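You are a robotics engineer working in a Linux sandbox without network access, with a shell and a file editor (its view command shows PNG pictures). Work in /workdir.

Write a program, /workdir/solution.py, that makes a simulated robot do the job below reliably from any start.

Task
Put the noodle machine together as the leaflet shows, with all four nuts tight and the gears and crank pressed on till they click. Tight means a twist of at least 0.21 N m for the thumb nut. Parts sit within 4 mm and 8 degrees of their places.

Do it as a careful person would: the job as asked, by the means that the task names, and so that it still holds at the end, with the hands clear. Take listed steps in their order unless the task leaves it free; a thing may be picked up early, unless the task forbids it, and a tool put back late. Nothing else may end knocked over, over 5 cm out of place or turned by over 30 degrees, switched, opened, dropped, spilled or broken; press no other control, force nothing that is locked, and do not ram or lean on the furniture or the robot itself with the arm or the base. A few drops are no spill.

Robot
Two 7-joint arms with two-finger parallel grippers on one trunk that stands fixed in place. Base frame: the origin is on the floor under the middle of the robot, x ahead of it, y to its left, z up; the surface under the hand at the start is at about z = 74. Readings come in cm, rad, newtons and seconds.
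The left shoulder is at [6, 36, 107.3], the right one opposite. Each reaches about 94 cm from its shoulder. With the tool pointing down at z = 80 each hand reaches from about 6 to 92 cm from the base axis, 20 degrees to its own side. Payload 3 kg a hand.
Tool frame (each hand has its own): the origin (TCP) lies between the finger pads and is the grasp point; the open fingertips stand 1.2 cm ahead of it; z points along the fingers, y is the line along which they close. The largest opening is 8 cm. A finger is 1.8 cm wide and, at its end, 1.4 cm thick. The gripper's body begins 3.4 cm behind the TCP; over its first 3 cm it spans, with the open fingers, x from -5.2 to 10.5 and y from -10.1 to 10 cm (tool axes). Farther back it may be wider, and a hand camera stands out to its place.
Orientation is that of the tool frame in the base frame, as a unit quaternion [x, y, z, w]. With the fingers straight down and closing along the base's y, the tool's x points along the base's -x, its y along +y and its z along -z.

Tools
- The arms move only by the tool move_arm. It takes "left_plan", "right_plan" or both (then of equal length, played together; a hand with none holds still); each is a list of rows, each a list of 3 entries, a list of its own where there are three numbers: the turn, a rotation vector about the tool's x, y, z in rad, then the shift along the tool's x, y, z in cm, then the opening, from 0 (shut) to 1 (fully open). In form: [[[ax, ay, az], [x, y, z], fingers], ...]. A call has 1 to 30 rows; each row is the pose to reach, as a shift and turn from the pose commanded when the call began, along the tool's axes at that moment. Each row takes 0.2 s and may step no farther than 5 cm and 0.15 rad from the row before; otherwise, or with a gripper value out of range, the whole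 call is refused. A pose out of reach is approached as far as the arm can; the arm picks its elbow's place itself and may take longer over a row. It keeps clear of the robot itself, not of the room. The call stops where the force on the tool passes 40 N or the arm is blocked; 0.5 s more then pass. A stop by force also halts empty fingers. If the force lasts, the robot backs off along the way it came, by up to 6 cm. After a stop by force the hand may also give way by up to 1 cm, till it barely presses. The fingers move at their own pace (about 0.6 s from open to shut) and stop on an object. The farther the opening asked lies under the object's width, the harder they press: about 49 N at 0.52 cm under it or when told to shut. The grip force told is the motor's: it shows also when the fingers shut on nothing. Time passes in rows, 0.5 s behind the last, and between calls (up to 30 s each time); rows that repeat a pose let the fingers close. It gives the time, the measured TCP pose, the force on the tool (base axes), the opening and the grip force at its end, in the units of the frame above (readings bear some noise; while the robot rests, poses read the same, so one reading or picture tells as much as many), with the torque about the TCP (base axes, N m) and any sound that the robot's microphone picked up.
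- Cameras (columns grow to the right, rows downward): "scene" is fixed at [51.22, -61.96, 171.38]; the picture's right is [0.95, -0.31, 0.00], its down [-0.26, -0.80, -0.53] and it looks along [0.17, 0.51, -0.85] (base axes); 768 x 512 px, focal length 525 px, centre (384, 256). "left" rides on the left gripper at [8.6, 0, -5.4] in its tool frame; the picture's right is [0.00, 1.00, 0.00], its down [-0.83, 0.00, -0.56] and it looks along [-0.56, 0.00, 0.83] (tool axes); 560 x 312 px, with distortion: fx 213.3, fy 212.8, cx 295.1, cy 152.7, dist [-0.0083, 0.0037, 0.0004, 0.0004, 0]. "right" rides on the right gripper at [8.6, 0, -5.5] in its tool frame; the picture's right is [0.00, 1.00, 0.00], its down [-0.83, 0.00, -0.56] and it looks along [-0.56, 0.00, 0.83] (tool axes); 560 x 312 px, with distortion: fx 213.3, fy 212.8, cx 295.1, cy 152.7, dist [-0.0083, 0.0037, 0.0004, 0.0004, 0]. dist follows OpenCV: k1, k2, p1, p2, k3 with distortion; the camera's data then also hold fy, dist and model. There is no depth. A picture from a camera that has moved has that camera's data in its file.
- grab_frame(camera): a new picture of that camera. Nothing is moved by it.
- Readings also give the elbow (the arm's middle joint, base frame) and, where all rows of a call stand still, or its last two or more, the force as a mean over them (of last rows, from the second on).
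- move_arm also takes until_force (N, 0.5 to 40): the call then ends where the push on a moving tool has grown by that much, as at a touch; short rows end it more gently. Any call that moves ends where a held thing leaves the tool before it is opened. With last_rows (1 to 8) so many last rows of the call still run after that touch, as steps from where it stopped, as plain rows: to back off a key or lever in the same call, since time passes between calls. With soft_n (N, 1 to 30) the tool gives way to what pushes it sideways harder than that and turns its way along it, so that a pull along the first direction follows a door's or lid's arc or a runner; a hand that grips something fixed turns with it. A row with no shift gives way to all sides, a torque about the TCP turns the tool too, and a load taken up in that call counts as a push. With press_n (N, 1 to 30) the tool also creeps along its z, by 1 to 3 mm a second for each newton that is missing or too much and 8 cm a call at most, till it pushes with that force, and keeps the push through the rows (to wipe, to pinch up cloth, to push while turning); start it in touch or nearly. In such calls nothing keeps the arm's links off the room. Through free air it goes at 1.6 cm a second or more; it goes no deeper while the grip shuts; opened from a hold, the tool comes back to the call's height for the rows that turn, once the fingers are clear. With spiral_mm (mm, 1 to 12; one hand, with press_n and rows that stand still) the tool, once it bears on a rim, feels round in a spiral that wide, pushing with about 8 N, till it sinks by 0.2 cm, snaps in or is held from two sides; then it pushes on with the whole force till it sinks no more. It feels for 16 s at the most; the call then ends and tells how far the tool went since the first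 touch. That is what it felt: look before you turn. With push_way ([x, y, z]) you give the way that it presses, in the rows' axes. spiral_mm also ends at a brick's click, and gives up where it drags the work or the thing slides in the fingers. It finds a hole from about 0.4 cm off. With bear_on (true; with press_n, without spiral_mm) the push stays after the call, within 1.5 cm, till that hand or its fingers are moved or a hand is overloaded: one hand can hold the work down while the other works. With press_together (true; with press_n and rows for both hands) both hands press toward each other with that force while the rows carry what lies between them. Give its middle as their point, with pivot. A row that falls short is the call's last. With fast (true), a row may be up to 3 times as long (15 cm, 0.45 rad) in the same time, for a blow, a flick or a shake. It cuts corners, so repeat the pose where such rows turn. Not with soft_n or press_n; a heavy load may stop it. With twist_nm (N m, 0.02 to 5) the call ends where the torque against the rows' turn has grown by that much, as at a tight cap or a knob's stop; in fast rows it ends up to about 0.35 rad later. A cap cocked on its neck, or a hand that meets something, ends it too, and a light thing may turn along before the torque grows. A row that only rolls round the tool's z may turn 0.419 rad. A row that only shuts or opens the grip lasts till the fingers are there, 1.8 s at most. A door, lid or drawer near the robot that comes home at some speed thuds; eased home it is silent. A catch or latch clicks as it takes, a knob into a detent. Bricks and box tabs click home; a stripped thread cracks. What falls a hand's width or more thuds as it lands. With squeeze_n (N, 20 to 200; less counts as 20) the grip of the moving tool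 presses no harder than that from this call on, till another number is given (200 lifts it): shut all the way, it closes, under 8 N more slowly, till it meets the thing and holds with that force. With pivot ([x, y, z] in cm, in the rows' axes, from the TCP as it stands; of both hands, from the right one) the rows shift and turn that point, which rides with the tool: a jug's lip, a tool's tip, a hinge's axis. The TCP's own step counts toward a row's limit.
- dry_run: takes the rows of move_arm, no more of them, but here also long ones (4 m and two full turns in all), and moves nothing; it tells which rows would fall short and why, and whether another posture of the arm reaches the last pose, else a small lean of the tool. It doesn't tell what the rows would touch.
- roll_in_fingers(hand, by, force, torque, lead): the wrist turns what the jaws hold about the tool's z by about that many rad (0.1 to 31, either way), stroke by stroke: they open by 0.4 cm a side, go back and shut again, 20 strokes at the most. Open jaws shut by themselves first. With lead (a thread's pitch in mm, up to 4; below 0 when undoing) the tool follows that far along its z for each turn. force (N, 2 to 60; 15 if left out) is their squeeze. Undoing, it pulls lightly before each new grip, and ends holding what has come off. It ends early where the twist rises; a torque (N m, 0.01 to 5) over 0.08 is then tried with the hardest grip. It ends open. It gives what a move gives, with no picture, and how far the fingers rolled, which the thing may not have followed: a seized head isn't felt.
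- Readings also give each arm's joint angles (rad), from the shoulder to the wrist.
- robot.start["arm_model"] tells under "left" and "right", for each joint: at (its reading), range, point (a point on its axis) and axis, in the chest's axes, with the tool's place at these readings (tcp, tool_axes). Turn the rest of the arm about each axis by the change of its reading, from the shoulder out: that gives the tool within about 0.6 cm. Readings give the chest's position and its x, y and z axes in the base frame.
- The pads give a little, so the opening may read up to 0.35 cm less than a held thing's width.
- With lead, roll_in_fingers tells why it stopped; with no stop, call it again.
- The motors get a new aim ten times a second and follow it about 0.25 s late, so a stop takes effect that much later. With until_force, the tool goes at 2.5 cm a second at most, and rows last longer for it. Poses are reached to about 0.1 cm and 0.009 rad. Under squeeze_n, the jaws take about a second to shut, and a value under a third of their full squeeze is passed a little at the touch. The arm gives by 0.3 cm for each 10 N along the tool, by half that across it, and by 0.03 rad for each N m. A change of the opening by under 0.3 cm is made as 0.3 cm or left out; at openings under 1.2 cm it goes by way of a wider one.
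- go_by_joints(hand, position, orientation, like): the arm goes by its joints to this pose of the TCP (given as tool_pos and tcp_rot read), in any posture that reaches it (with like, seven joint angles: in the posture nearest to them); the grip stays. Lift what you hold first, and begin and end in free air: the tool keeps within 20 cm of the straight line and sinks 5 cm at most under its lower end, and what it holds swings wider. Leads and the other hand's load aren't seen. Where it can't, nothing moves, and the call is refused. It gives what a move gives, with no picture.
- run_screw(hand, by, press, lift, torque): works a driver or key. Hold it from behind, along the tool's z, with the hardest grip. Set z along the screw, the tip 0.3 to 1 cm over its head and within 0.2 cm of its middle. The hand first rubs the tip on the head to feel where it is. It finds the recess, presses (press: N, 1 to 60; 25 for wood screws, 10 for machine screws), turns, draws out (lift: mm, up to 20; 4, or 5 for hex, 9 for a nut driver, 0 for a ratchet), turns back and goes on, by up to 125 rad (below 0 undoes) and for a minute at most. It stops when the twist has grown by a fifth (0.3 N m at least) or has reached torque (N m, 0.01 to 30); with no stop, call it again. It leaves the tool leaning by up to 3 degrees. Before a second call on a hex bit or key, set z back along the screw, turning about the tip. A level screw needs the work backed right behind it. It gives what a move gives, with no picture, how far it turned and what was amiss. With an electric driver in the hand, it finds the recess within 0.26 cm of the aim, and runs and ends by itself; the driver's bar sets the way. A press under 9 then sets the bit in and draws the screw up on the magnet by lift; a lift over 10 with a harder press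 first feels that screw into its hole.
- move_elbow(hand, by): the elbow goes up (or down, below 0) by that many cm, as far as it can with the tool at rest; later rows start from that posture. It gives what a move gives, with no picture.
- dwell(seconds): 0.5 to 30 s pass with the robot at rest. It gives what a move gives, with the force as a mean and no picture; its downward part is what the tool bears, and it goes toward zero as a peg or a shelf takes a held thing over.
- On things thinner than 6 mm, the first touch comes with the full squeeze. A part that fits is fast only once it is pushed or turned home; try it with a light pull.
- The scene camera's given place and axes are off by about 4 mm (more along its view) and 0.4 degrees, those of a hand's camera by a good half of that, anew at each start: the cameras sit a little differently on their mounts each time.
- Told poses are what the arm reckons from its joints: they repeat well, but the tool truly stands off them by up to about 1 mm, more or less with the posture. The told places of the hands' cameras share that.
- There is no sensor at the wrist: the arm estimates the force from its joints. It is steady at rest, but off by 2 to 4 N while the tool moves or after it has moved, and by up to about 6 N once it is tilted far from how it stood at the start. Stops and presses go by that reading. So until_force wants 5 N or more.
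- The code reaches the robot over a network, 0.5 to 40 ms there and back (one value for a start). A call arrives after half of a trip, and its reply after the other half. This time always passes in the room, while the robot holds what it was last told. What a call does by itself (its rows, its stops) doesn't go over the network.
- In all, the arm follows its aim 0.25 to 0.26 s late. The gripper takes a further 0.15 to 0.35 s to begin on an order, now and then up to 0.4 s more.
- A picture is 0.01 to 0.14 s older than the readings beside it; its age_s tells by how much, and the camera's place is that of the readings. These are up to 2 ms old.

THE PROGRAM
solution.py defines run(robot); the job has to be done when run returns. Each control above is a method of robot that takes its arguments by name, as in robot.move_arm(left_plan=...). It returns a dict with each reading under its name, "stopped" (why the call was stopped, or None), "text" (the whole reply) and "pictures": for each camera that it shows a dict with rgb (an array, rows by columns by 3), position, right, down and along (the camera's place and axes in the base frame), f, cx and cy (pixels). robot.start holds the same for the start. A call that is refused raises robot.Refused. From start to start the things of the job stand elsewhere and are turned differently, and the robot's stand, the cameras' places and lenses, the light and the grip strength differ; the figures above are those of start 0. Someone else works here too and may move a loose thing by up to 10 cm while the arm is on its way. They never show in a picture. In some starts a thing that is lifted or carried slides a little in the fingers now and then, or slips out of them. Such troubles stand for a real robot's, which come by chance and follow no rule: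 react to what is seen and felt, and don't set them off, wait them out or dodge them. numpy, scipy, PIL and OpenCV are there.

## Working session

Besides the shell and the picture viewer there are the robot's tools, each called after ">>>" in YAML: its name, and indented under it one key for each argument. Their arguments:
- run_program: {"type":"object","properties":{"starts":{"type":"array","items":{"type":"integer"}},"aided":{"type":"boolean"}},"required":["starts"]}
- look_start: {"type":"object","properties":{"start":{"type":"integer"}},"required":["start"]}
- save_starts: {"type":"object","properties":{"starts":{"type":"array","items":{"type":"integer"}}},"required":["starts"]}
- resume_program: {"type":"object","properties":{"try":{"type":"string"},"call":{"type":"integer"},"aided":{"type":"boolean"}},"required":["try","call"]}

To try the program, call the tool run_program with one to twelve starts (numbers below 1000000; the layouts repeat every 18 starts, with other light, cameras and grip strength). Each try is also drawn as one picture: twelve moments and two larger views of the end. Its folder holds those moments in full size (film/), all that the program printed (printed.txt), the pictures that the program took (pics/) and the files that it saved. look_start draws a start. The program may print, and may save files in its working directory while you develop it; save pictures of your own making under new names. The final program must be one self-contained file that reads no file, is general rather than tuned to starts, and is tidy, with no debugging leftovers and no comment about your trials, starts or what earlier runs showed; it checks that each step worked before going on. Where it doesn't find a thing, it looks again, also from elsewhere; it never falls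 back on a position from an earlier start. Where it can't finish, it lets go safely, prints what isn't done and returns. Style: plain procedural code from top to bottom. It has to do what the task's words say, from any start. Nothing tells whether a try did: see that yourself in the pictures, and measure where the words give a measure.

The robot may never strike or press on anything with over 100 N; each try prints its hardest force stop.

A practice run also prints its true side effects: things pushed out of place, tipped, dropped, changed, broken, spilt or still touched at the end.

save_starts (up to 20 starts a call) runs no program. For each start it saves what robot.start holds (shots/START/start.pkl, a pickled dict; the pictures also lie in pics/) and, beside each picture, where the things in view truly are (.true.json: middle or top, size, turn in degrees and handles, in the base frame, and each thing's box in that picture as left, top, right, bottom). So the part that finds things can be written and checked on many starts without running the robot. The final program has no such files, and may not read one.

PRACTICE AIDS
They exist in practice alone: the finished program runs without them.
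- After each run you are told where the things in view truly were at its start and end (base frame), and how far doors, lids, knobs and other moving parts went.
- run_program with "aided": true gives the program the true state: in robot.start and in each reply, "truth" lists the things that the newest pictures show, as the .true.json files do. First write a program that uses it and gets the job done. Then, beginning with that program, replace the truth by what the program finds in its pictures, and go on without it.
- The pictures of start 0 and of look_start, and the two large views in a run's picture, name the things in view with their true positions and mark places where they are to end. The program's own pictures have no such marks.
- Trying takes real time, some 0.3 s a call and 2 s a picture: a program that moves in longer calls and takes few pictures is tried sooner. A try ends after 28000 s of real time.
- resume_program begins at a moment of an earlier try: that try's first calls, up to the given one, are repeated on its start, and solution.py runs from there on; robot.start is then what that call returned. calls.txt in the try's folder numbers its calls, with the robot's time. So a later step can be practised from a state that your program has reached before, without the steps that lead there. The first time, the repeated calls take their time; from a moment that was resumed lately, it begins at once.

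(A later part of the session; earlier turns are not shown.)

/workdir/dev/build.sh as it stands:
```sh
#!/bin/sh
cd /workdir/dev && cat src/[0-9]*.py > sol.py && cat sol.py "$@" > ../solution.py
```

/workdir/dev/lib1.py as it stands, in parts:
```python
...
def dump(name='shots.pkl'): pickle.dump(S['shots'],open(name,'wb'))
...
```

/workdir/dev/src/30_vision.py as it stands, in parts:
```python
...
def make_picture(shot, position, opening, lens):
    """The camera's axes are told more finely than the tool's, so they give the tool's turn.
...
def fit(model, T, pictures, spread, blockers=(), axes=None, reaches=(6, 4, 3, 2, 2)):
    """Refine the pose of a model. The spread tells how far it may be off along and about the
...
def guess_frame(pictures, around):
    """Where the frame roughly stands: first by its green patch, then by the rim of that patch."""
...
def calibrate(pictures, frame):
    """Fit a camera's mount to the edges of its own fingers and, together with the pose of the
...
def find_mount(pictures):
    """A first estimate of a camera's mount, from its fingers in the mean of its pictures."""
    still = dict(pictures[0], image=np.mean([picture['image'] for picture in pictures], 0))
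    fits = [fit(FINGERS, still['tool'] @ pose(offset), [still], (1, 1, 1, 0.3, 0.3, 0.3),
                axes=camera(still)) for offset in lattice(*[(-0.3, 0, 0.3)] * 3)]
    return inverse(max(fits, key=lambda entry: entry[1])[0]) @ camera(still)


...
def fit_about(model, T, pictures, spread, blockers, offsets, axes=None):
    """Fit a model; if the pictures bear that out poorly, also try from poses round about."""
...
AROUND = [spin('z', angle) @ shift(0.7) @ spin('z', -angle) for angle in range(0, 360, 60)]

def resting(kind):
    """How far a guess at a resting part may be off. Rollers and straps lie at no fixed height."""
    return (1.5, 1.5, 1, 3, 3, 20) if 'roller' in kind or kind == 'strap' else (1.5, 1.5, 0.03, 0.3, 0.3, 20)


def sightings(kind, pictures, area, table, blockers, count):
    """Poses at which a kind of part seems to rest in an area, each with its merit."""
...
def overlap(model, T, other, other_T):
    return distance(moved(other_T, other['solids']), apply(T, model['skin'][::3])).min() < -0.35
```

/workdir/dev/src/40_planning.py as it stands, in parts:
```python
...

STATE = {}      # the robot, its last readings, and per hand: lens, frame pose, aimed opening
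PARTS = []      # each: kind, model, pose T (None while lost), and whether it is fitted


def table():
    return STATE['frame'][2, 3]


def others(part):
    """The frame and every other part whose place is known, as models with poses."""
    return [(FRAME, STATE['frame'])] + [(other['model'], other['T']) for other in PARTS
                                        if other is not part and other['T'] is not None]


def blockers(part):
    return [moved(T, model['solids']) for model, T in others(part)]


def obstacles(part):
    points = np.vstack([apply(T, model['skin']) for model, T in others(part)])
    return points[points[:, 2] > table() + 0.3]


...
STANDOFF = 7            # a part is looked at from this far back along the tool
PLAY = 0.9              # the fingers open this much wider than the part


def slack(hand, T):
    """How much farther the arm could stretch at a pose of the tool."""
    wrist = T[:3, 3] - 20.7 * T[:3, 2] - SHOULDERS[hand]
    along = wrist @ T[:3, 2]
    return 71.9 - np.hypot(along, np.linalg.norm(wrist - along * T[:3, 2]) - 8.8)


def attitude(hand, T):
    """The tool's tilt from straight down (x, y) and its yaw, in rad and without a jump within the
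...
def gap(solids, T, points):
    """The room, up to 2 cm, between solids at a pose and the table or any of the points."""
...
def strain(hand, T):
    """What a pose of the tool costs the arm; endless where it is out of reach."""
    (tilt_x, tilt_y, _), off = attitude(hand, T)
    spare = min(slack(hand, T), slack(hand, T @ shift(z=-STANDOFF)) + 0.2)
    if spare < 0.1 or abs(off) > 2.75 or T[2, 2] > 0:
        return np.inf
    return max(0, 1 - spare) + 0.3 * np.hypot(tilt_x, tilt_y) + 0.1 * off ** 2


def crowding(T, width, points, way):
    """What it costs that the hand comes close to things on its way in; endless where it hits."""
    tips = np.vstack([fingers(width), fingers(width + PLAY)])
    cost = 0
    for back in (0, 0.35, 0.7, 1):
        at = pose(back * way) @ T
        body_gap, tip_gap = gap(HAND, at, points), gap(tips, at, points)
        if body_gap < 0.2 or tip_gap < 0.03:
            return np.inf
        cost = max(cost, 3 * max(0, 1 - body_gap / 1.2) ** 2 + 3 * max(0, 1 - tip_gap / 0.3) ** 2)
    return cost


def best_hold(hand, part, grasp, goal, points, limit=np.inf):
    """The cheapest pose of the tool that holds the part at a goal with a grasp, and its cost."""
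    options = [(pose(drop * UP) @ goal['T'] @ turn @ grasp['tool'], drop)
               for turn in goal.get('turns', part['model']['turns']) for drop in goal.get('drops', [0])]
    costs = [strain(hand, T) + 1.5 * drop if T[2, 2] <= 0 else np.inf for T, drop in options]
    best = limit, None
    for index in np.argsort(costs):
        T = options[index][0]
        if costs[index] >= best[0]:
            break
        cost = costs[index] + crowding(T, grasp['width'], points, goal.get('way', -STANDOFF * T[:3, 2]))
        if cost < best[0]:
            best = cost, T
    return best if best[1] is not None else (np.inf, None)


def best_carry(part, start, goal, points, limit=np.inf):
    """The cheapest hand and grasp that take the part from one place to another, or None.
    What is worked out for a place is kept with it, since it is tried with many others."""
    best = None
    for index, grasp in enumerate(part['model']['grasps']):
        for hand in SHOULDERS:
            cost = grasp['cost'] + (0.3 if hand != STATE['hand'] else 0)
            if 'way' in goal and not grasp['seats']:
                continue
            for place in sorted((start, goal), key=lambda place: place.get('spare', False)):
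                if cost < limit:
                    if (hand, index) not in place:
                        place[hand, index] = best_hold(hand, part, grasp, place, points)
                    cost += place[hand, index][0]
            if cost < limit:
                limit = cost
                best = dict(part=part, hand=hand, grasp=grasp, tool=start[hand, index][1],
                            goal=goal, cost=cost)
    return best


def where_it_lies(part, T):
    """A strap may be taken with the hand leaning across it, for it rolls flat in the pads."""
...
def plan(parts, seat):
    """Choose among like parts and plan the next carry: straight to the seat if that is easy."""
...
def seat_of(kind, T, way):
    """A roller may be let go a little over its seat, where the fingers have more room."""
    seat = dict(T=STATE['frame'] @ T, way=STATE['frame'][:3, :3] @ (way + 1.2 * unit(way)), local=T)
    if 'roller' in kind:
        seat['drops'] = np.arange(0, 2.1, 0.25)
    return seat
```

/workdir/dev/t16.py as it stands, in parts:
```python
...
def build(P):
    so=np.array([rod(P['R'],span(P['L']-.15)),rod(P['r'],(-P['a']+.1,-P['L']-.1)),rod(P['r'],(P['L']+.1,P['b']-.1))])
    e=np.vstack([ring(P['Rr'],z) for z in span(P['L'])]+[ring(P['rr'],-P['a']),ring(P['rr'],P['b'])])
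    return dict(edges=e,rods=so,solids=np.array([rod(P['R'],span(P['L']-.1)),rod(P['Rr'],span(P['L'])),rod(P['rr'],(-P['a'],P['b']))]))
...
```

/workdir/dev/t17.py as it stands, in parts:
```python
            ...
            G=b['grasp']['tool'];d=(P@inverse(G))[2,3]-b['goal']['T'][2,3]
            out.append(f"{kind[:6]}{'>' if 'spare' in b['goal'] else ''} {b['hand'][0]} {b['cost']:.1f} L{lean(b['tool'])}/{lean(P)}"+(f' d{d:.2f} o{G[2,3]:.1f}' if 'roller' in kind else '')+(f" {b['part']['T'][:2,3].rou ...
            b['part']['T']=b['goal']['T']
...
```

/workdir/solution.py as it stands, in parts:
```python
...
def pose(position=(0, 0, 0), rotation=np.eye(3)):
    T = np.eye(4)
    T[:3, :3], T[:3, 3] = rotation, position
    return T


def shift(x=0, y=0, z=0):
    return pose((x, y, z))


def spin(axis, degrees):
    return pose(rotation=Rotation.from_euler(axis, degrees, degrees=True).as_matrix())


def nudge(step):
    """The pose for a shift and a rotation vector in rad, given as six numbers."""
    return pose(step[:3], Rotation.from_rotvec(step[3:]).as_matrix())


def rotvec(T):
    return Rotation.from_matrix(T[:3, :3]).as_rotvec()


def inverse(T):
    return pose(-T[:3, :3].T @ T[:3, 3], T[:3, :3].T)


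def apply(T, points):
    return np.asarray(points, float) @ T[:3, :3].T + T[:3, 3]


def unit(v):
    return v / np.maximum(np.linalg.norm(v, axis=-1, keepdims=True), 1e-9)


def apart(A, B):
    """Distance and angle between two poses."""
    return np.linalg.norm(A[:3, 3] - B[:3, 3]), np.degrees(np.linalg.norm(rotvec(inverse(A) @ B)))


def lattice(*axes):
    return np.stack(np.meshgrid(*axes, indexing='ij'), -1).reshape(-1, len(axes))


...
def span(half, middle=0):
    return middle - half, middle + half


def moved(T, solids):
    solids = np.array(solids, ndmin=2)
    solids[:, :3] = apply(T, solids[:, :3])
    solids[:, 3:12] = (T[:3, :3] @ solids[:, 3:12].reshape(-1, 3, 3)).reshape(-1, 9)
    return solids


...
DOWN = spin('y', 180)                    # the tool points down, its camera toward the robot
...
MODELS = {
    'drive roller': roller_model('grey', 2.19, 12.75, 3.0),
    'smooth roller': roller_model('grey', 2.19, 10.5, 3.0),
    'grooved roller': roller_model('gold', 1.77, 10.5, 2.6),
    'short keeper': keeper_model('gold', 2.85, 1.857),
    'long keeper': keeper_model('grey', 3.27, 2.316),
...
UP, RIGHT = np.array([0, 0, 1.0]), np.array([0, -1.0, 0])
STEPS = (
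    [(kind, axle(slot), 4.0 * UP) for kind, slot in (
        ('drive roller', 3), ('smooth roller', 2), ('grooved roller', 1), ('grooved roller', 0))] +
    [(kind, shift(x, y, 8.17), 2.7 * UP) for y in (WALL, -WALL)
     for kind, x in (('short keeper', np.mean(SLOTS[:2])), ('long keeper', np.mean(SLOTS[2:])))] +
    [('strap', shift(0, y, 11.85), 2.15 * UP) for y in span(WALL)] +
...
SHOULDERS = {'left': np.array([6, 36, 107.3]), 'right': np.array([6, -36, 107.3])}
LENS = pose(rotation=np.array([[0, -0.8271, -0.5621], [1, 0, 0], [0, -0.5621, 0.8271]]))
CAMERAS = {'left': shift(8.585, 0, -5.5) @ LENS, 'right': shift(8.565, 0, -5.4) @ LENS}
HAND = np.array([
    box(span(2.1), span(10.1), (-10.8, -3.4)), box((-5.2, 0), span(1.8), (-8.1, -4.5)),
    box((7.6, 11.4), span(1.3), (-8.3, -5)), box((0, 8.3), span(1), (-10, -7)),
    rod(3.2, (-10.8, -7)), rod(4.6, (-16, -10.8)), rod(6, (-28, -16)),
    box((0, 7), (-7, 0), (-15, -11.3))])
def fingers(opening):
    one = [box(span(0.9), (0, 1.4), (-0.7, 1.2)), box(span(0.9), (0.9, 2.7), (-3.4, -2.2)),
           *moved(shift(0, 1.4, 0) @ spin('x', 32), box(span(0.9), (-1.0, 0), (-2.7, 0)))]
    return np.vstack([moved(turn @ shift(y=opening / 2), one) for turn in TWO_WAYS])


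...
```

```bash
cd /workdir/dev; python3 - <<'E'
p='/workdir/dev/src/40_planning.py';s=open(p).read()
s=s.replace("""STATE = {}      # the robot, its last readings, and per hand: lens, frame pose, aimed opening
PARTS = []      # each: kind, model, pose T (None while lost), and whether it is fitted
""","""STATE = {}      # the robot, its last readings, the frame's pose, the hand at work and its load
HANDS = {}      # per hand: its lens, the frame's pose as it sees it, and the opening asked
PARTS = []      # each: kind, model, pose T (None while lost or held), and whether it is fitted
""")
s=s.replace("""PLAY = 0.9              # the fingers open this much wider than the part
""","""PLAY = 1.0              # the fingers open this much wider than the part to take it
RELEASE = 0.5           # and this much to let it go in its seat
""")
s=s.replace("""    (tilt_x, tilt_y, _), off = attitude(hand, T)
    spare = min(slack(hand, T), slack(hand, T @ shift(z=-STANDOFF)) + 0.2)
    if spare < 0.1 or abs(off) > 2.75 or T[2, 2] > 0:
        return np.inf
    return max(0, 1 - spare) + 0.3 * np.hypot(tilt_x, tilt_y) + 0.1 * off ** 2
""","""    spare = slack(hand, T)
    if spare < 0.15 or T[2, 2] > 0 or slack(hand, T @ shift(z=-STANDOFF)) < -0.4:
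        return np.inf
    turn, off = attitude(hand, T)
    return max(0, 1 - spare) + 0.3 * np.hypot(*turn[:2]) + 0.1 * off ** 2 if abs(off) < 2.75 else np.inf
""")
s=s.replace('''def crowding(T, width, points, way):
    """What it costs that the hand comes close to things on its way in; endless where it hits."""
    tips = np.vstack([fingers(width), fingers(width + PLAY)])
    cost = 0
''','''def crowding(T, width, points, place):
    """What it costs that the hand comes close to things on its way in; endless where it hits."""
    tips = np.vstack([fingers(width), fingers(width + (RELEASE if 'way' in place else PLAY))])
    way, cost = place.get('way', -STANDOFF * T[:3, 2]), 0
''')
s=s.replace("""    costs = [strain(hand, T) + 1.5 * drop if T[2, 2] <= 0 else np.inf for T, drop in options]
""","""    costs = [strain(hand, T) + 1.5 * drop for T, drop in options]
""")
s=s.replace("crowding(T, grasp['width'], points, goal.get('way', -STANDOFF * T[:3, 2]))","crowding(T, grasp['width'], points, goal)")
s=s.replace("""tool=start[hand, index][1],
                            goal=goal, cost=cost)""","""take=start[hand, index][1],
                            leave=goal[hand, index][1], goal=goal, cost=cost)""")
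s=s.replace("""            if 'way' in goal and not grasp['seats']:
                continue
""","""            if 'way' in goal and not grasp['seats'] or any(
                    np.linalg.norm((place['T'][:3, 3] - SHOULDERS[hand])[:2]) > 94 for place in (start, goal)):
                continue
""")
s=s.replace("""way=STATE['frame'][:3, :3] @ (way + 1.2 * unit(way)), local=T)""","""way=STATE['frame'][:3, :3] @ (way + 1.2 * unit(way)))""")
open(p,'w').write(s)
E
sed -i "s/lean(b\['tool'\])/lean(b['take'])/" t17.py
cat > src/50_moving.py <<'E'
# ------------------------------------------------------------------ moving

class Mishap(Exception):
    """Something has not worked out, so the step has to be tried anew."""


def call(name, **arguments):
    reply = getattr(STATE['robot'], name)(**arguments)
    STATE['readings'].update(reply)
    return reply


def reading(hand, name):
    return np.array(STATE['readings'][f'{hand}_{name}'])


def tool(hand):
    return pose(reading(hand, 'tool_pos'), Rotation.from_quat(reading(hand, 'tcp_rot')).as_matrix())


def look(hand):
    shot = call('grab_frame', camera=hand)['pictures'][hand]
    return make_picture(shot, reading(hand, 'tool_pos'), reading(hand, 'grip_width'), HANDS[hand]['lens'])


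def play(hand, steps, **options):
    """One call of the arm, with poses given from where the tool stands."""
    rows = [[rotvec(T).tolist(), T[:3, 3].tolist(), HANDS[hand]['opening'] / 8] for T in steps]
    return call('move_arm', **{hand + '_plan': rows}, **options)


def set_fingers(hand, opening):
    HANDS[hand]['opening'] = float(np.clip(opening, 0, 8))
    play(hand, [np.eye(4)] * 3, squeeze_n=60)


def follow(hand, path, **options):
    """Take the tool along poses. Returns why it did not get to the last one, or None."""
    for first in range(0, len(path), 20):
        stretch = path[first:first + 20]
        stopped = play(hand, [inverse(tool(hand)) @ T for T in stretch], **options)['stopped']
        off, turned = apart(tool(hand), stretch[-1])
        if stopped or off > 0.8 or turned > 2:
            return stopped or 'the arm fell short'
    return None


def between(hand, start, goal, step):
    """Poses on the straight way to a goal, turning the way round that the wrist can."""
    a, b = attitude(hand, start)[0], attitude(hand, goal)[0]
    count, path = int(max(apart(start, goal)[0] / step, np.linalg.norm(b - a) / 0.11)) + 1, []
    for share in np.arange(1, count) / count:
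        tilt_x, tilt_y, yaw = a + share * (b - a)
        position = start[:3, 3] + share * (goal - start)[:3, 3]
        path.append(nudge(np.r_[position, tilt_x, tilt_y, 0]) @ spin('z', np.degrees(yaw)) @ DOWN)
    return path + [goal]


def within_reach(hand, T):
    for _ in range(100):
        if slack(hand, T) > 0.5:
            break
        T = pose(-0.1 * unit((T[:3, 3] - SHOULDERS[hand]) * (1, 1, 0))) @ T
    return T


def move(hand, goal, step=1.5):
    """Go straight to a pose through free air."""
    stopped = follow(hand, between(hand, tool(hand), goal, step) + [goal] * 2)
    if stopped:
        raise Mishap(stopped)


def feel(hand, goal, force=8, step=0.4):
    """Go gently toward a pose until the hand touches something. Returns how far short it stays."""
    way = unit((goal - tool(hand))[:3, 3])
    follow(hand, between(hand, tool(hand), goal, step) + [goal] * 2, until_force=force)
    return (goal - tool(hand))[:3, 3] @ way


def push(hand, way, force, **options):
    """Press along a direction of the room. Returns the robot's reply."""
    return play(hand, [np.eye(4)] * 8, press_n=force, push_way=(way @ tool(hand)[:3, :3]).tolist(), **options)


def go(hand, goal, opening=None):
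    """Rise, travel and sink to a pose, no higher than it takes to clear everything on the way."""
    if hand != STATE['hand']:
        park()
        STATE['hand'] = hand
    if opening is not None:
        HANDS[hand]['opening'] = opening
    start, load, points = tool(hand), STATE['load'], obstacles(None)
    solids = np.vstack([HAND, fingers(HANDS[hand]['opening']), fingers(reading(hand, 'grip_width'))])
    if load:
        solids = np.vstack([solids, moved(load['held'], load['model']['solids'])])
    for height in table() + np.arange(7, 32, 1.5):
        up, over = [within_reach(hand, shift(z=max(0, height - T[2, 3])) @ T) for T in (start, goal)]
        if all(gap(solids, within_reach(hand, T), points) > 1.4 for T in [up] + between(hand, up, over, 1.5)):
            break
    path = between(hand, start, up, 2) + [up] + [within_reach(hand, T) for T in between(hand, up, over, 4)]
    stopped = follow(hand, path + [over] + between(hand, over, goal, 2) + [goal] * 2)
    if stopped:
        raise Mishap(stopped)


def park():
    """Take the hand at work out of the way."""
    hand = STATE['hand']
    go(hand, shift(50, 42 * np.sign(SHOULDERS[hand][1]), table() + 34) @ DOWN)


def viewpoint(hand, target, away, yaw, lean):
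    """The pose of the tool from which its camera looks at a point."""
    turn = spin('z', yaw) @ spin('y', -lean) @ DOWN
    return pose(target) @ turn @ LENS @ shift(z=-away) @ inverse(CAMERAS[hand])


def look_from(hand, poses):
    pictures = []
    for T in poses:
        go(hand, within_reach(hand, T), opening=8)
        pictures.append(look(hand))
    return pictures


E
cat > src/60_finding.py <<'E'
# ------------------------------------------------------------------ finding the things

AREAS = {'right': (52, -58, 98, 0), 'left': (52, 5, 98, 50)}
SEEN = 0.45             # a part counts as seen where this share of its edges shows


def table_views(hand):
    y = 28 * np.sign(SHOULDERS[hand][1])
    return [shift(x, y, table() + height) @ spin('y', tilt) @ DOWN
            for x, height, tilt in ((66, 30, 15), (64, 18, 15), (78, 18, 5))]


def survey(hand):
    """Picture the table and the frame, and calibrate the hand's camera on the frame."""
    side, lens = np.sign(SHOULDERS[hand][1]), HANDS[hand]['lens']
    pictures = look_from(hand, table_views(hand))
    for x, y in ((66, 4), (60, 12), (72, -4)):
        views = pictures + look_from(hand, [shift(x, side * y, table() + 30) @ spin('y', 15) @ DOWN])
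        lens['mount'] = CAMERAS[hand]
        lens['mount'] = find_mount(views)
        frame = guess_frame([views[0], views[-1]], STATE['frame'])
        middle = apply(frame, (-1.5, 0, 8))
        views += look_from(hand, [viewpoint(hand, middle + (0, 3, 0), away, side * yaw, lean) for away, yaw, lean in (
            (22, 0, 15), (21, 0, -30), (22, -90, -20), (24, -90, 15), (22, 70, -15))])
        HANDS[hand]['frame'], merit = calibrate(views, frame)
        note(f'survey {hand} {merit:.2f}', HANDS[hand]['frame'])
        if merit > 0.5:
            return pictures
    raise Mishap('the frame is not to be found')


def spot(parts, pictures, area):
    """Give lost parts the best sightings in an area that no other part accounts for."""
    kinds, found = [part['kind'] for part in parts], []
    for kind in sorted(set(kinds)):
        found += sightings(kind, pictures, area, table(), blockers(None), kinds.count(kind))
    for merit, kind, T in sorted(found, key=lambda entry: -entry[0]):
        lost = [part for part in parts if part['kind'] == kind and part['T'] is None]
        if lost and merit > SEEN and not any(overlap(MODELS[kind], T, *other) for other in others(None)):
            lost[0]['T'] = T
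            note(f'spotted {kind} {merit:.2f}', T)


def find_everything():
    """Find the frame and the parts. The table is known to be bare between the small parts."""
    pictures = {hand: survey(hand) for hand in ('right', 'left')}
    STATE['frame'] = HANDS['right']['frame']
    long_parts = [part for part in PARTS if lies_raised(part['kind'])]
    small_parts = [part for part in PARTS if not lies_raised(part['kind'])]
    spot(long_parts, pictures['left'], AREAS['left'])
    spot(small_parts, pictures['right'], AREAS['right'])
    corners = [part['T'][:3, 3] for part in small_parts if part['T'] is not None]
    corners += list(apply(STATE['frame'], lattice((-11.5, 15), span(9.8), [0])))
    STATE['bare'] = cv2.convexHull(np.float32(corners)[:, :2].copy())


def search(part):
    """Look for a lost part: round where it was last, then all over the table."""
    hand, last = STATE['hand'], part.get('last')
    rounds = [(side, table_views(side), AREAS[side]) for side in sorted(AREAS, key=lambda side: side != hand)]
    if last is not None:
        views = [viewpoint(hand, (*last[:2, 3], table() + 2), away, yaw, -15)
                 for away, yaw in ((30, 0), (24, 40), (24, -40))]
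        rounds.insert(0, (hand, views, (*(last[:2, 3] - 15), *(last[:2, 3] + 15))))
    for hand, views, area in rounds:
        spot([part], look_from(hand, views), area)
        if part['T'] is not None:
            return
    raise Mishap(f"a {part['kind']} is not to be found")


def lose(part, last, why):
    part.update(T=None, last=last)
    raise Mishap(why)


def look_closely(hand, part):
    """Measure a resting part once more, just before taking it. Returns how far it was off."""
    picture, before = look(hand), part['T']
    T, merit = fit_about(part['model'], before, [picture], (1.2, 1.2, 0.1, 0.5, 0.5, 15), blockers(part), AROUND)
    note(f"close {part['kind']} {merit:.2f}", inverse(before) @ T, picture, T)
    if merit < SEEN:
        lose(part, before, 'it is not where it was')
    part['T'] = T
    return apart(before, T)[0]


SLIDES = [shift(x=x, z=z) @ spin('y', angle) for x, z, angle in (
    (0.6, 0, 0), (-0.6, 0, 0), (0, 0.5, 0), (0, 0, 7), (0, 0, -7), (0, 0, 16), (0, 0, -16))]


def measure_load(hand):
    """Measure how the held part sits in the fingers, where it may have slid or turned."""
    part, picture = STATE['load'], look(hand)
    T, merit = fit_about(part['model'], picture['tool'] @ part['held'], [picture],
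                         (0.5, 0.05, 0.3, 0.7, 4, 0.7), blockers(part), SLIDES, picture['tool'])
    note(f"held {part['kind']} {merit:.2f}", inverse(picture['tool']) @ T @ inverse(part['held']), picture, T)
    if merit > 0.3:
        part['held'] = inverse(picture['tool']) @ T
    return picture


def is_seated(hand, part, seated):
    """Whether a picture shows the part in its seat."""
    picture = look(hand)
    T, merit = fit(part['model'], seated, [picture], (0.5, 0.5, 0.5, 4, 4, 4), blockers(part))
    note(f"seat {part['kind']} {merit:.2f}", inverse(seated) @ T, picture, T)
    return True


E
cat > src/70_job.py <<'E'
# ------------------------------------------------------------------ handling the parts

def check_grip(hand):
    """Make sure that the fingers still hold their load."""
    part = STATE['load']
    if not -0.45 < reading(hand, 'grip_width') - part['width'] < 0.3:
        raise Mishap('it is not in the fingers as it should be')


def take(carry):
    """Look at the part from close by, take it and lift it. Returns the carry as it came about."""
    part = carry['part']
    for _ in range(4):
        go(carry['hand'], within_reach(carry['hand'], carry['take'] @ shift(z=-STANDOFF)),
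           carry['grasp']['width'] + PLAY)
        off, before = look_closely(carry['hand'], part), carry
        carry = best_carry(part, where_it_lies(part, part['T']), carry['goal'], obstacles(part))
        if carry is None:
            raise Mishap('it cannot be taken as planned')
        if off < 0.8 and carry['hand'] == before['hand']:
            break
    hand, grasp, above = carry['hand'], carry['grasp'], carry['take'] @ shift(z=-STANDOFF)
    if grasp is not before['grasp'] or apart(above, tool(hand))[1] > 10:
        go(hand, within_reach(hand, above), grasp['width'] + PLAY)
    if feel(hand, carry['take'] @ shift(z=-3.5)) > 0.3 or feel(hand, carry['take']) > 0.3:
        raise Mishap('the fingers met something on the way down')
    set_fingers(hand, 0)
    part.update(home=part['T'], T=None, held=inverse(grasp['tool']), width=grasp['width'])
    STATE['load'] = part
    note('gripped', inverse(carry['take']) @ tool(hand))
    check_grip(hand)
    move(hand, shift(z=3) @ tool(hand), 0.8)
    check_grip(hand)
    return carry


def let_go(hand, T, play):
    """Leave the load at a pose and draw the hand back."""
    part, STATE['load'] = STATE['load'], None
    part['T'] = T
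    set_fingers(hand, part['width'] + play)
    move(hand, tool(hand) @ shift(z=-2.5), 0.8)
    move(hand, within_reach(hand, tool(hand) @ shift(z=2.5 - STANDOFF)))


def set_down(hand, T):
    """Stand the load on the table, or lay it back on its rest."""
    part = STATE['load']
    go(hand, within_reach(hand, shift(z=4) @ T @ inverse(part['held'])))
    check_grip(hand)
    measure_load(hand)
    move(hand, within_reach(hand, shift(z=1.5) @ T @ inverse(part['held'])))
    feel(hand, shift(z=-0.3) @ T @ inverse(part['held']), force=6, step=0.3)
    let_go(hand, T, PLAY)


def drag_nearer(part):
    """Draw a strap that lies out of reach along its rest, with the shut fingertips on its top."""
    hand = min(SHOULDERS, key=lambda hand: np.linalg.norm(part['T'][:3, 3] - SHOULDERS[hand]))
    for looked in (False, True):
        out = part['T'][:3, 1] * np.sign(part['T'][:3, 1] @ (part['T'][:3, 3] - SHOULDERS[hand]))
        top = pose(apply(part['T'], (0, 0, 0.8)) - 0.2 * out) @ spin('z', np.degrees(np.arctan2(out[1], out[0])))
        touches = [top @ spin('y', -lean) @ spin('z', 180) @ DOWN @ shift(0.9, 0, -1.2) for lean in (40, 45, 50, 55)]
        touch = next((T for T in touches if slack(hand, T) > 0.5), touches[-1])
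        if not looked:
            go(hand, within_reach(hand, shift(z=3) @ touch @ shift(z=-5)), 8)
            look_closely(hand, part)
    set_fingers(hand, 0)
    move(hand, shift(z=1.5) @ touch)
    feel(hand, shift(z=-0.3) @ touch, force=6, step=0.3)
    step = -out @ tool(hand)[:3, :3]
    play(hand, [pose(step * 0.45 * k) for k in range(1, 11)], press_n=7, push_way=(-UP @ tool(hand)[:3, :3]).tolist())
    part['T'] = pose(out * ((tool(hand) - touch)[:3, 3] @ out)) @ part['T']
    move(hand, shift(z=4) @ tool(hand))


# How far over its seat a part stops when it is merely put on, and how much more it may be.
STOPS = {'roller': (0, 0.6), 'keeper': (0, 0.25), 'strap': (0, 0.25), 'nut': (0.68, 0.25),
         'gear': (0, 0.6), 'crank': (0, 0.6), 'chute': (0, 0.3)}


def insert(carry):
    """Feel the load into its seat. After a miss, measure it again and aim a little to the side."""
    hand, part, way = carry['hand'], carry['part'], carry['goal']['way']
    out, (stop, leeway) = unit(way), STOPS[part['kind'].split()[-1]]
    goal = HANDS[hand]['frame'] @ inverse(STATE['frame']) @ carry['leave'] @ inverse(carry['grasp']['tool'])
    across = np.array([unit(np.cross(out, axis)) for axis in ((1, 0, 0), np.cross(out, (1, 0, 0)))])
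    go(hand, within_reach(hand, pose(way) @ goal @ inverse(part['held'])))
    for aside in ((0, 0), (0, 0), (0.12, 0), (-0.12, 0), (0, 0.12), (0, -0.12)):
        check_grip(hand)
        measure_load(hand)
        target = pose(stop * out + aside @ across) @ goal @ inverse(part['held'])
        move(hand, pose(way - (stop + 0.6) * out) @ target)
        beyond = 0 if 'roller' in part['kind'] else 0.25
        short = feel(hand, pose(-beyond * out) @ target, force=7, step=0.3) - beyond
        check_grip(hand)
        note(f'short {short:.2f}', inverse(target) @ tool(hand))
        if short > leeway and 'roller' not in part['kind']:
            push(hand, -out, 10, spiral_mm=2)
            short = (tool(hand) - target)[:3, 3] @ out
            note(f'spiral {short:.2f}', inverse(target) @ tool(hand))
        if short < leeway:
            return goal
        move(hand, pose(way - (stop + short) * out) @ tool(hand), 0.5)
    raise Mishap('it does not go into its seat')


def press_home(hand, way):
    """Press a gear or the crank on until it clicks."""
    for force in (20, 30):
        if 'snap' in push(hand, -unit(way), force)['text']:
            return
    raise Mishap('it has not clicked')


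def screw_down(hand):
    for _ in range(6):
        reply = call('roll_in_fingers', hand=hand, by=31, lead=1.0, torque=0.35, force=30)
        if reply['stopped']:
            break


def fit_part(carry):
    hand, part, seat = carry['hand'], carry['part'], carry['goal']
    goal = insert(carry)
    if part['kind'] == 'nut':
        screw_down(hand)
    elif 'gear' in part['kind'] or part['kind'] == 'crank':
        press_home(hand, seat['way'])
    seated = pose((seat['T'] - goal)[:3, 3] * UP) @ goal
    let_go(hand, seated, RELEASE)
    part['fitted'] = is_seated(hand, part, seated)


def recover():
    """After a mishap: put back what is still held, and get the hand into free air."""
    hand, part = STATE['hand'], STATE['load']
    if part and reading(hand, 'grip_width') > part['width'] - 0.45:
        set_down(hand, part['home'])
    elif part:
        part['last'], STATE['load'] = tool(hand), None
        move(hand, within_reach(hand, tool(hand) @ shift(z=-4)))
    else:
        move(hand, within_reach(hand, tool(hand) @ shift(z=-4)))


def do_step(kind, local, way):
    """Fit one more part of a kind, by way of the table where it has to be. Tells if it worked."""
    parts = [part for part in PARTS if part['kind'] == kind and not part['fitted']]
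    for _ in range(8):
        try:
            for part in parts:
                if part['T'] is None:
                    search(part)
            carry = plan(parts, seat_of(kind, local, way))
            if carry is None and kind == 'strap':
                drag_nearer(min(parts, key=lambda part: part['T'][0, 3]))
            elif carry is None:
                raise Mishap('there is no way to take it')
            elif 'way' in carry['goal']:
                note(f"plan {kind} {carry['hand']} {carry['cost']:.1f}", carry['take'])
                fit_part(take(carry))
                if carry['part']['fitted']:
                    return True
            else:
                note(f"relay {kind} {carry['hand']} {carry['cost']:.1f}", carry['leave'])
                carry = take(carry)
                set_down(carry['hand'], carry['leave'] @ inverse(carry['grasp']['tool']))
        except Mishap as mishap:
            print(f'{kind}: {mishap}')
            recover()
    return False


def begin(robot):
    STATE.update(robot=robot, readings=dict(robot.start), frame=shift(70, 0, 74), hand='left', load=None)
    HANDS.update({hand: dict(lens=dict(mount=CAMERAS[hand]), opening=8) for hand in SHOULDERS})
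    PARTS[:] = [dict(kind=kind, model=MODELS[kind], T=None, fitted=False) for kind, _, _ in STEPS]


def run(robot):
    begin(robot)
    find_everything()
    for step in STEPS:
        if not do_step(*step):
            break
    park()
E
python3 - <<'E'
p='/workdir/dev/src/30_vision.py';s=open(p).read()
s=s.replace('''def resting(kind):
    """How far a guess at a resting part may be off. Rollers and straps lie at no fixed height."""
    return (1.5, 1.5, 1, 3, 3, 20) if 'roller' in kind or kind == 'strap' else (1.5, 1.5, 0.03, 0.3, 0.3, 20)
''','''def lies_raised(kind):
    """Rollers and straps are laid out on rests, the other parts on the table itself."""
    return 'roller' in kind or kind == 'strap'


def resting(kind):
    """How far a guess at a resting part may be off."""
    return (1.5, 1.5, 1, 3, 3, 20) if lies_raised(kind) else (1.5, 1.5, 0.03, 0.3, 0.3, 20)
''')
open(p,'w').write(s)
E
cat > hook.py <<'E'


# ---- development hook: logging, saved pictures and states (not part of the final program)
import sys, pickle, time, traceback, os
np.set_printoptions(precision=2, suppress=True, linewidth=200)
LOG = dict(n=0, pics=0, file=open('log.txt', 'w'))
def log(*a): print(*a, file=LOG['file'], flush=True)
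def six(T): return np.r_[T[:3, 3], np.degrees(rotvec(T))]
def slim(p): return {k: p[k] for k in ('tool', 'lens', 'opening', 'dist', 'focal', 'centre')} | dict(image=np.clip(p['image'], 0, 255).astype(np.uint8))
def bare(part): return {k: v for k, v in part.items() if k != 'model'}
def note(text, T=None, picture=None, fitted=None):
    tag = ''
    if picture is not None:
        LOG['pics'] += 1; tag = f"p{LOG['pics']}"; os.makedirs('dev', exist_ok=True)
        pickle.dump(dict(text=text, picture=slim(picture), T=fitted, parts=[bare(p) for p in PARTS], frame=STATE['frame'], hand=STATE['hand'],
                         frames={h: HANDS[h].get('frame') for h in HANDS}, truth=STATE['readings'].get('truth')), open(f"dev/{LOG['pics']:03d}.pkl", 'wb'))
    log(f"[{LOG['n']} {STATE['readings']['clock']:.0f}s]", text, '' if T is None else six(T), 'w', reading(STATE['hand'], 'grip_width'), tag)
def extra(r):
    return ' | '.join(l for l in r['text'].split('\n') if l and not l.startswith(('stops so far', 'hardest press', 'clock', 'left_', 'right_', 'chest', 'left joints allow', 'right joints allow', 'picture')))
_call = call
def call(name, **kw):
    LOG['n'] += 1; r = _call(name, **kw); e = extra(r) if name != 'grab_frame' else ''; h = STATE['hand']
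    if e and 'as much as was asked' not in e or 'heard' in e: log(f"   [{LOG['n']}]", name, reading(h, 'tool_pos'), reading(h, 'ft_force'), reading(h, 'grip_width'), e[:260])
    return r
_print = print
def print(*a, **k):
    _print(*a, **k)
    if 'file' not in k: _print('PRINT', *a, file=LOG['file'], flush=True)
def save_state(tag):
    pickle.dump(dict(n=LOG['n'], state={k: v for k, v in STATE.items() if k not in ('robot', 'readings', 'load')}, hands=HANDS, parts=[bare(p) for p in PARTS]), open(f'state_{tag}.pkl', 'wb'))
    log(f"== state {tag} at call {LOG['n']} cpu {time.process_time():.0f}")
def load_state(robot, path):
    begin(robot); s = pickle.load(open(path, 'rb')); STATE.update(s['state']); HANDS.update(s['hands']); LOG['n'] = s['n']
    PARTS[:] = [dict(p, model=MODELS[p['kind']]) for p in s['parts']]
_do_step = do_step
def do_step(*step):
    save_state(sum(p['fitted'] for p in PARTS)); return _do_step(*step)
E
cat > u1.py <<'E'
STEPS_ALL=STEPS
def run(robot):
    begin(robot);find_everything()
    for step in STEPS[:10]:
        if not do_step(*step): break
    save_state('end')
E
sh build.sh hook.py u1.py; python3 t17.py "[0]"; python3 -c "import ast;ast.parse(open('/workdir/solution.py').read())"
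```

```text
0 63 drive  l 0.1 L0/10 d0.00 o0.0; smooth l 1.9 L0/35 d0.75 o0.0; groove l 2.1 L0/30 d1.25 o0.0 7s; groove l 3.0 L0/35 d1.00 o-1.0 3s; short  r 2.2 L10/10; long k r 0.3 L0/0; short  r 2.7 L30/30; long k r 1.0 L0/0; strap l 0.6 L13/0; strap l 0.3 L13/0; nut> r 0.3 L0/0 [ 68. -26.][ 58. -20.] 16s; nut l 0.3 L0/0; nut r 0.3 L0/0; nut r 0.0 L0/0; nut> r 1.8 L20/20 [ 68. -17.][ 68. -24.] 23s; nut r 0.0 L0/0; red ge r 1.0 L10/81; black  r 1.0 L10/81; small  r 1.2 L15/77; small  r 3.6 L30/64; crank r 1.6 L10/80; chute r 4.5 L24/24
```

>>> run_program:
  starts: [0,3,10]
  aided: true

```text
start 0: the program ran to its end; ended at 519 s after 243 calls; force stops 0; side effects: none; picture: runs/021_start0/film.png
truly, at the start (base frame, cm): grooved roller middle [58.1, 27.9, 76.6], turned 4.0 degrees; grooved roller middle [64.9, 28.4, 76.6], turned 4.0 degrees; smooth roller middle [71.7, 28.8, 77.0], turned 4.0 degrees; long drive roller middle [78.5, 28.2, 77.0], turned 4.0 degrees; short keeper middle [60.7, -18.1, 75.9], turned -78.0 degrees; short keeper middle [59.4, -30.1, 75.9], turned -90.0 degrees; long keeper middle [57.0, -26.0, 75.9], turned -85.0 degrees; long keeper middle [57.2, -34.3, 75.9], turned -94.0 degrees; top strap middle [87.5, 22.1, 75.6], turned -92.0 degrees; top strap middle [92.1, 21.9, 75.6], turned -92.0 degrees; feed chute middle [89.8, -28.1, 75.2], turned -67.0 degrees; thumb nut middle [67.6, -17.4, 74.8], turned -80.0 degrees; thumb nut middle [72.5, -30.6, 74.8], turned -93.0 degrees; thumb nut middle [68.3, -25.8, 74.8], turned -107.0 degrees; thumb nut middle [72.0, -43.1, 74.8], turned -83.0 degrees; small gear middle [74.2, -24.8, 75.1], turned -98.0 degrees
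truly, at the end (base frame, cm): grooved roller middle [66.6, -4.0, 81.5], turned 180.0 degrees; grooved roller middle [63.0, -4.0, 81.5], turned 180.0 degrees; smooth roller middle [71.2, -4.0, 81.5], turned 180.0 degrees; long drive roller middle [75.8, -5.0, 81.5], turned 0.0 degrees; short keeper middle [59.4, -28.3, 75.0], turned -74.0 degrees; short keeper middle [64.8, 4.5, 84.0], turned -90.0 degrees; long keeper middle [73.5, 4.5, 84.0], turned -90.0 degrees; long keeper middle [57.2, -34.3, 75.9], turned -94.0 degrees; top strap middle [87.5, 22.1, 75.6], turned -92.0 degrees; top strap middle [92.1, 21.9, 75.6], turned -92.0 degrees; feed chute middle [89.8, -28.1, 75.2], turned -67.0 degrees; thumb nut middle [67.6, -17.4, 74.8], turned -80.0 degrees; thumb nut middle [72.5, -30.6, 74.8], turned -93.0 degrees; thumb nut middle [68.3, -25.8, 74.8], turned -107.0 degrees; thumb nut middle [72.0, -43.1, 74.8], turned -83.0 degrees; small gear middle [74.2, -24.8, 75.1], turned -98.0 degrees
short keeper: stopped in row 6 (right hand): the held thing left the tool; the commanded pose is now the measured one
short keeper: it is not in the fingers as it should be
short keeper: it is not where it was
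short keeper: it is not where it was
short keeper: it is not where it was
short keeper: it is not where it was
short keeper: it is not where it was
short keeper: a short keeper is not to be found

start 3: the program ran to its end; ended at 478 s after 205 calls; force stops 0; side effects: none; picture: runs/021_start3/film.png
truly, at the start (base frame, cm): grooved roller middle [58.5, 28.3, 76.6], turned -14.0 degrees; grooved roller middle [65.1, 26.6, 76.6], turned -14.0 degrees; smooth roller middle [71.7, 24.9, 77.0], turned -14.0 degrees; long drive roller middle [78.0, 22.2, 77.0], turned -14.0 degrees; short keeper middle [58.9, -17.1, 75.9], turned -85.0 degrees; short keeper middle [61.2, -30.1, 75.9], turned -71.0 degrees; long keeper middle [57.5, -22.5, 75.9], turned -84.0 degrees; long keeper middle [60.2, -36.7, 75.9], turned -108.0 degrees; top strap middle [88.4, 17.2, 75.6], turned -77.0 degrees; top strap middle [92.9, 18.3, 75.6], turned -77.0 degrees; feed chute middle [90.8, -21.6, 75.2], turned -79.0 degrees; thumb nut middle [65.5, -20.3, 74.8], turned -122.0 degrees; thumb nut middle [75.2, -25.1, 74.8], turned -60.0 degrees; thumb nut middle [69.6, -37.5, 74.8], turned -86.0 degrees; thumb nut middle [70.3, -43.2, 74.8], turned -69.0 degrees; small gear middle [81.1, -17.4, 75.1], turned -112.0 degrees
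truly, at the end (base frame, cm): grooved roller middle [63.0, -4.0, 81.5], turned 180.0 degrees; grooved roller middle [66.6, -4.0, 81.5], turned 180.0 degrees; smooth roller middle [71.2, -3.9, 81.5], turned 180.0 degrees; long drive roller middle [75.8, -5.0, 81.5], turned 0.0 degrees; short keeper middle [64.8, -10.5, 84.0], turned 90.0 degrees; short keeper middle [64.8, 4.4, 84.0], turned -90.0 degrees; long keeper middle [73.5, -10.5, 84.0], turned -90.0 degrees; long keeper middle [73.5, 4.5, 84.0], turned -90.0 degrees; top strap middle [69.7, -10.6, 86.3], turned 0.0 degrees; top strap middle [69.6, 4.4, 86.3], turned 0.0 degrees; feed chute middle [90.8, -21.6, 75.2], turned -79.0 degrees; thumb nut middle [65.5, -20.3, 74.8], turned -122.0 degrees; thumb nut middle [75.2, -25.1, 74.8], turned -60.0 degrees; thumb nut middle [69.6, -37.5, 74.8], turned -86.0 degrees; thumb nut middle [70.3, -43.2, 74.8], turned -69.0 degrees; small gear middle [81.1, -17.4, 75.1], turned -112.0 degrees

start 10: the program ran to its end; ended at 1040 s after 435 calls; force stops 0; side effects: none; picture: runs/021_start10/film.png
truly, at the start (base frame, cm): grooved roller middle [58.5, 40.3, 76.6], turned -5.0 degrees; grooved roller middle [65.3, 39.7, 76.6], turned -5.0 degrees; smooth roller middle [72.1, 39.1, 77.0], turned -5.0 degrees; long drive roller middle [78.8, 37.4, 77.0], turned -5.0 degrees; short keeper middle [59.4, -6.5, 75.9], turned -98.0 degrees; short keeper middle [57.3, -20.8, 75.9], turned -106.0 degrees; long keeper middle [58.9, -12.8, 75.9], turned -101.0 degrees; long keeper middle [56.8, -27.4, 75.9], turned -86.0 degrees; top strap middle [89.7, 36.0, 75.6], turned -75.0 degrees; top strap middle [94.1, 37.2, 75.6], turned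 -75.0 degrees; feed chute middle [83.3, -22.5, 75.2], turned -86.0 degrees; thumb nut middle [69.0, -10.8, 74.8], turned -88.0 degrees; thumb nut middle [66.8, -19.6, 74.8], turned -74.0 degrees; thumb nut middle [64.5, -26.1, 74.8], turned -95.0 degrees; thumb nut middle [68.7, -33.8, 74.8], turned -97.0 degrees; small gear middle [79.7, -11.2, 75.1], turned -77.0 degrees
truly, at the end (base frame, cm): grooved roller middle [66.7, 6.0, 81.5], turned -180.0 degrees; grooved roller middle [62.9, 8.0, 81.5], turned 180.0 degrees; smooth roller middle [71.2, 6.0, 81.5], turned 180.0 degrees; long drive roller middle [75.9, 5.0, 81.5], turned 0.0 degrees; short keeper middle [64.8, -0.5, 84.0], turned 90.0 degrees; short keeper middle [64.8, 14.4, 84.0], turned -90.0 degrees; long keeper middle [73.5, 14.4, 84.0], turned -90.0 degrees; long keeper middle [73.5, -0.5, 84.0], turned -91.0 degrees; top strap middle [69.6, -0.5, 86.3], turned 0.0 degrees; top strap middle [69.6, 14.4, 86.3], turned 0.0 degrees; feed chute middle [83.3, -22.5, 75.2], turned -86.0 degrees; thumb nut middle [69.0, -10.8, 74.8], turned -88.0 degrees; thumb nut middle [66.8, -19.6, 74.8], turned -74.0 degrees; thumb nut middle [64.5, -26.1, 74.8], turned -95.0 degrees; thumb nut middle [68.7, -33.8, 74.8], turned -97.0 degrees; small gear middle [79.7, -11.2, 75.1], turned -77.0 degrees
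grooved roller: it does not go into its seat
grooved roller: it does not go into its seat
grooved roller: it does not go into its seat
grooved roller: it does not go into its seat
strap: stopped in row 13 (left hand): the held thing left the tool; the commanded pose is now the measured one
strap: it is not where it was
```

```bash
cd /workdir
cut -c1-170 runs/021_start3/log.txt | grep -v "^== \|spotted" | head -90
```

```text
[21 37s] survey right 0.80 [69.58 -2.9  74.01  0.03 -0.03  0.07] w 8.0 
[42 78s] survey left 0.66 [69.58 -3.02 73.96  0.01  0.01 -0.05] w 8.0 
[42 78s] plan drive roller left 0.1 [  78.47   24.1    77.36 -141.55 -110.55   -0.79] w 8.0 
[45 110s] close drive roller 0.59 [ 0.03  0.04  0.01 -0.09 -0.43  0.  ] w 5.41 p1
[48 118s] gripped [-0.01 -0.03  0.    0.25  0.08  0.1 ] w 4.35 
[51 124s] held drive roller 0.69 [ 0.02  0.    0.03 -0.   -0.27 -0.15] w 4.35 p2
[53 130s] short 0.01 [ 0.01  0.04 -0.    0.01  0.28 -0.08] w 4.35 
[57 134s] seat drive roller 0.62 [ 0.   -0.01 -0.01  0.31 -0.44  0.  ] w 4.83 p3
[57 134s] plan smooth roller left 2.0 [  71.92   25.8    77.35 -142.14 -110.19   -0.32] w 4.83 
[59 140s] close smooth roller 0.72 [-0.02  0.01  0.05  0.08 -0.02  0.  ] w 5.34 p4
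[62 148s] gripped [-0.   -0.   -0.01 -0.12  0.01  0.18] w 4.35 
[65 154s] held smooth roller 0.68 [ 0.02 -0.    0.01  0.   -0.07 -0.2 ] w 4.35 p5
[67 159s] short -0.03 [-0.01  0.01  0.04  0.17 -0.2  -0.05] w 4.35 
[71 164s] seat smooth roller 0.70 [ 0.01 -0.    0.02  0.4   0.06 -0.  ] w 4.83 p6
[71 164s] plan grooved roller left 2.1 [  65.37   27.49   76.92 -142.1  -110.18   -0.39] w 4.83 
[73 172s] close grooved roller 0.64 [-0.06  0.04  0.05 -0.06 -0.01  0.  ] w 4.53 p7
[76 180s] gripped [-0.01  0.    0.07 -0.25  0.27  0.36] w 3.52 
[79 186s] held grooved roller 0.59 [-0.01 -0.01 -0.08  0.01 -0.2  -0.31] w 3.52 p8
[81 192s] short -0.01 [-0.04 -0.03 -0.01 -0.18  0.25  0.51] w 3.52 
[85 197s] seat grooved roller 0.59 [ 0.02  0.01 -0.01  1.03 -0.14  0.  ] w 4.03 p9
[85 197s] plan grooved roller left 3.1 [  58.99   30.12   76.93 -141.88 -110.07   -0.9 ] w 4.03 
[87 205s] close grooved roller 0.65 [-0.04  0.04  0.04 -0.19 -0.1   0.  ] w 4.53 p10
[90 212s] gripped [-0.04  0.02 -0.01  0.1   0.12  0.05] w 3.52 
[94 220s] held grooved roller 0.58 [ 0.08 -0.   -0.04  0.   -0.45 -0.02] w 3.52 p11
[96 225s] short -0.03 [-0.06 -0.03  0.01  0.09  0.26 -0.11] w 3.52 
[100 230s] seat grooved roller 0.62 [ 0.05 -0.13 -0.06 -0.27 -0.15  0.  ] w 4.03 p12
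[100 230s] plan short keeper right 0.5 [ 61.18 -29.98  77.26 -29.44 177.57  -0.02] w 4.03 
[104 240s] close short keeper 0.76 [ 0.   -0.   -0.   -0.01 -0.    0.2 ] w 3.06 p13
[107 247s] gripped [-0.03 -0.02  0.05  0.02 -0.22  0.27] w 2.07 
[111 255s] held short keeper 0.74 [ 0.09 -0.01 -0.05  0.03  0.26 -0.05] w 2.07 p14
[113 259s] short -0.02 [-0.02 -0.04  0.02  0.18  0.06 -0.1 ] w 2.07 
[117 264s] seat short keeper 0.76 [-0.06 -0.02  0.15  0.14  0.52 -0.51] w 2.58 p15
[117 264s] plan long keeper right 0.3 [ 60.21 -36.59  77.26  28.79 177.68  -0.01] w 2.58 
[119 268s] close long keeper 0.70 [ 0.04 -0.04  0.02  0.    0.02  0.28] w 3.08 p16
[122 275s] gripped [ 0.    0.03 -0.09  0.25  0.22 -0.18] w 2.07 
[126 283s] held long keeper 0.65 [ 0.01 -0.01  0.07  0.08  0.13 -0.05] w 2.07 p17
[128 288s] short 0.05 [-0.02 -0.   -0.05 -0.23  0.27  0.13] w 2.07 
[132 292s] seat long keeper 0.90 [-0.02  0.02  0.08 -0.18 -0.1  -0.17] w 2.58 p18
[132 292s] plan short keeper right 2.1 [  57.5   -17.12   77.42 -176.23   -7.82  -31.08] w 2.58 
[135 303s] close short keeper 0.83 [ 0.01 -0.03 -0.   -0.   -0.01 -0.25] w 3.06 p19
[138 311s] gripped [-0.    0.02  0.    0.32 -0.17 -0.  ] w 2.09 
[143 324s] held short keeper 0.67 [-0.04 -0.    0.05 -0.02  0.67 -0.01] w 2.09 p20
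[145 328s] short -0.04 [-0.05 -0.02  0.03  0.28  0.15 -0.24] w 2.09 
[149 333s] seat short keeper 0.84 [ 0.01 -0.   -0.02 -0.03  0.11  0.03] w 2.6 p21
[149 333s] plan long keeper right 0.3 [ 57.5  -22.36  77.26  -9.72 179.74  -0.02] w 2.6 
[151 336s] close long keeper 0.78 [ 0.04 -0.03  0.01  0.01 -0.05  0.07] w 2.99 p22
[154 343s] gripped [ 0.01  0.01  0.04  0.25 -0.28 -0.39] w 2.07 
[157 349s] held long keeper 0.74 [ 0.09 -0.    0.07 -0.07  0.31  0.04] w 2.07 p23
[159 354s] short 0.04 [-0.01  0.04 -0.04 -0.03  0.22 -0.24] w 2.07 
[163 359s] seat long keeper 0.88 [-0.03  0.04  0.08  0.24 -0.29  0.32] w 2.58 p24
[163 359s] plan strap left 1.0 [ 88.01  17.84  76.33 103.98 129.75  21.69] w 2.58 
[166 368s] close strap 0.54 [-0.01  0.06 -0.   -0.03  0.02  0.12] w 2.83 p25
[169 376s] gripped [ 0.05  0.03 -0.08 -0.1   0.26  0.15] w 1.86 
[173 384s] held strap 0.79 [ 0.08 -0.    0.03  0.    0.5  -0.17] w 1.86 p26
[175 386s] short 2.06 [ 0.01  0.04 -2.07  0.02  0.03 -0.23] w 1.86 
   [176] move_arm [ 68.92 -10.51  87.26] [-1.9 -0.7 -1.7] 1.79 the left tool went since the first touch: [-0.03, -0.01, -1.26] | stopped in row 8 (left hand): it sank and
[176 392s] spiral 0.12 [ 0.06 -0.   -0.13 -0.79  0.6  -0.22] w 1.79 
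[180 397s] seat strap 0.84 [-0.   -0.1  -0.1   0.06 -0.61  0.11] w 2.3 p27
[183 436s] close strap 0.77 [ 0.03  0.11  0.   -0.05 -0.02  0.22] w 8.0 p28
[188 446s] plan strap left 0.6 [ 88.21  17.9   76.35 103.44 129.81  22.51] w 0.0 
[191 451s] close strap 0.63 [-0.14 -0.16 -0.03 -0.06  0.01  4.55] w 2.81 p29
[195 461s] gripped [-0.05  0.03  0.02 -0.17 -0.04 -0.07] w 1.86 
[199 469s] held strap 0.80 [-0.04  0.01  0.05 -0.04  0.27 -0.08] w 1.84 p30
[201 473s] short 0.17 [-0.04 -0.03 -0.16 -0.01 -0.23  0.21] w 1.75 
[205 478s] seat strap 0.90 [ 0.16 -0.07 -0.17 -0.03 -0.14 -0.28] w 2.35 p31
```

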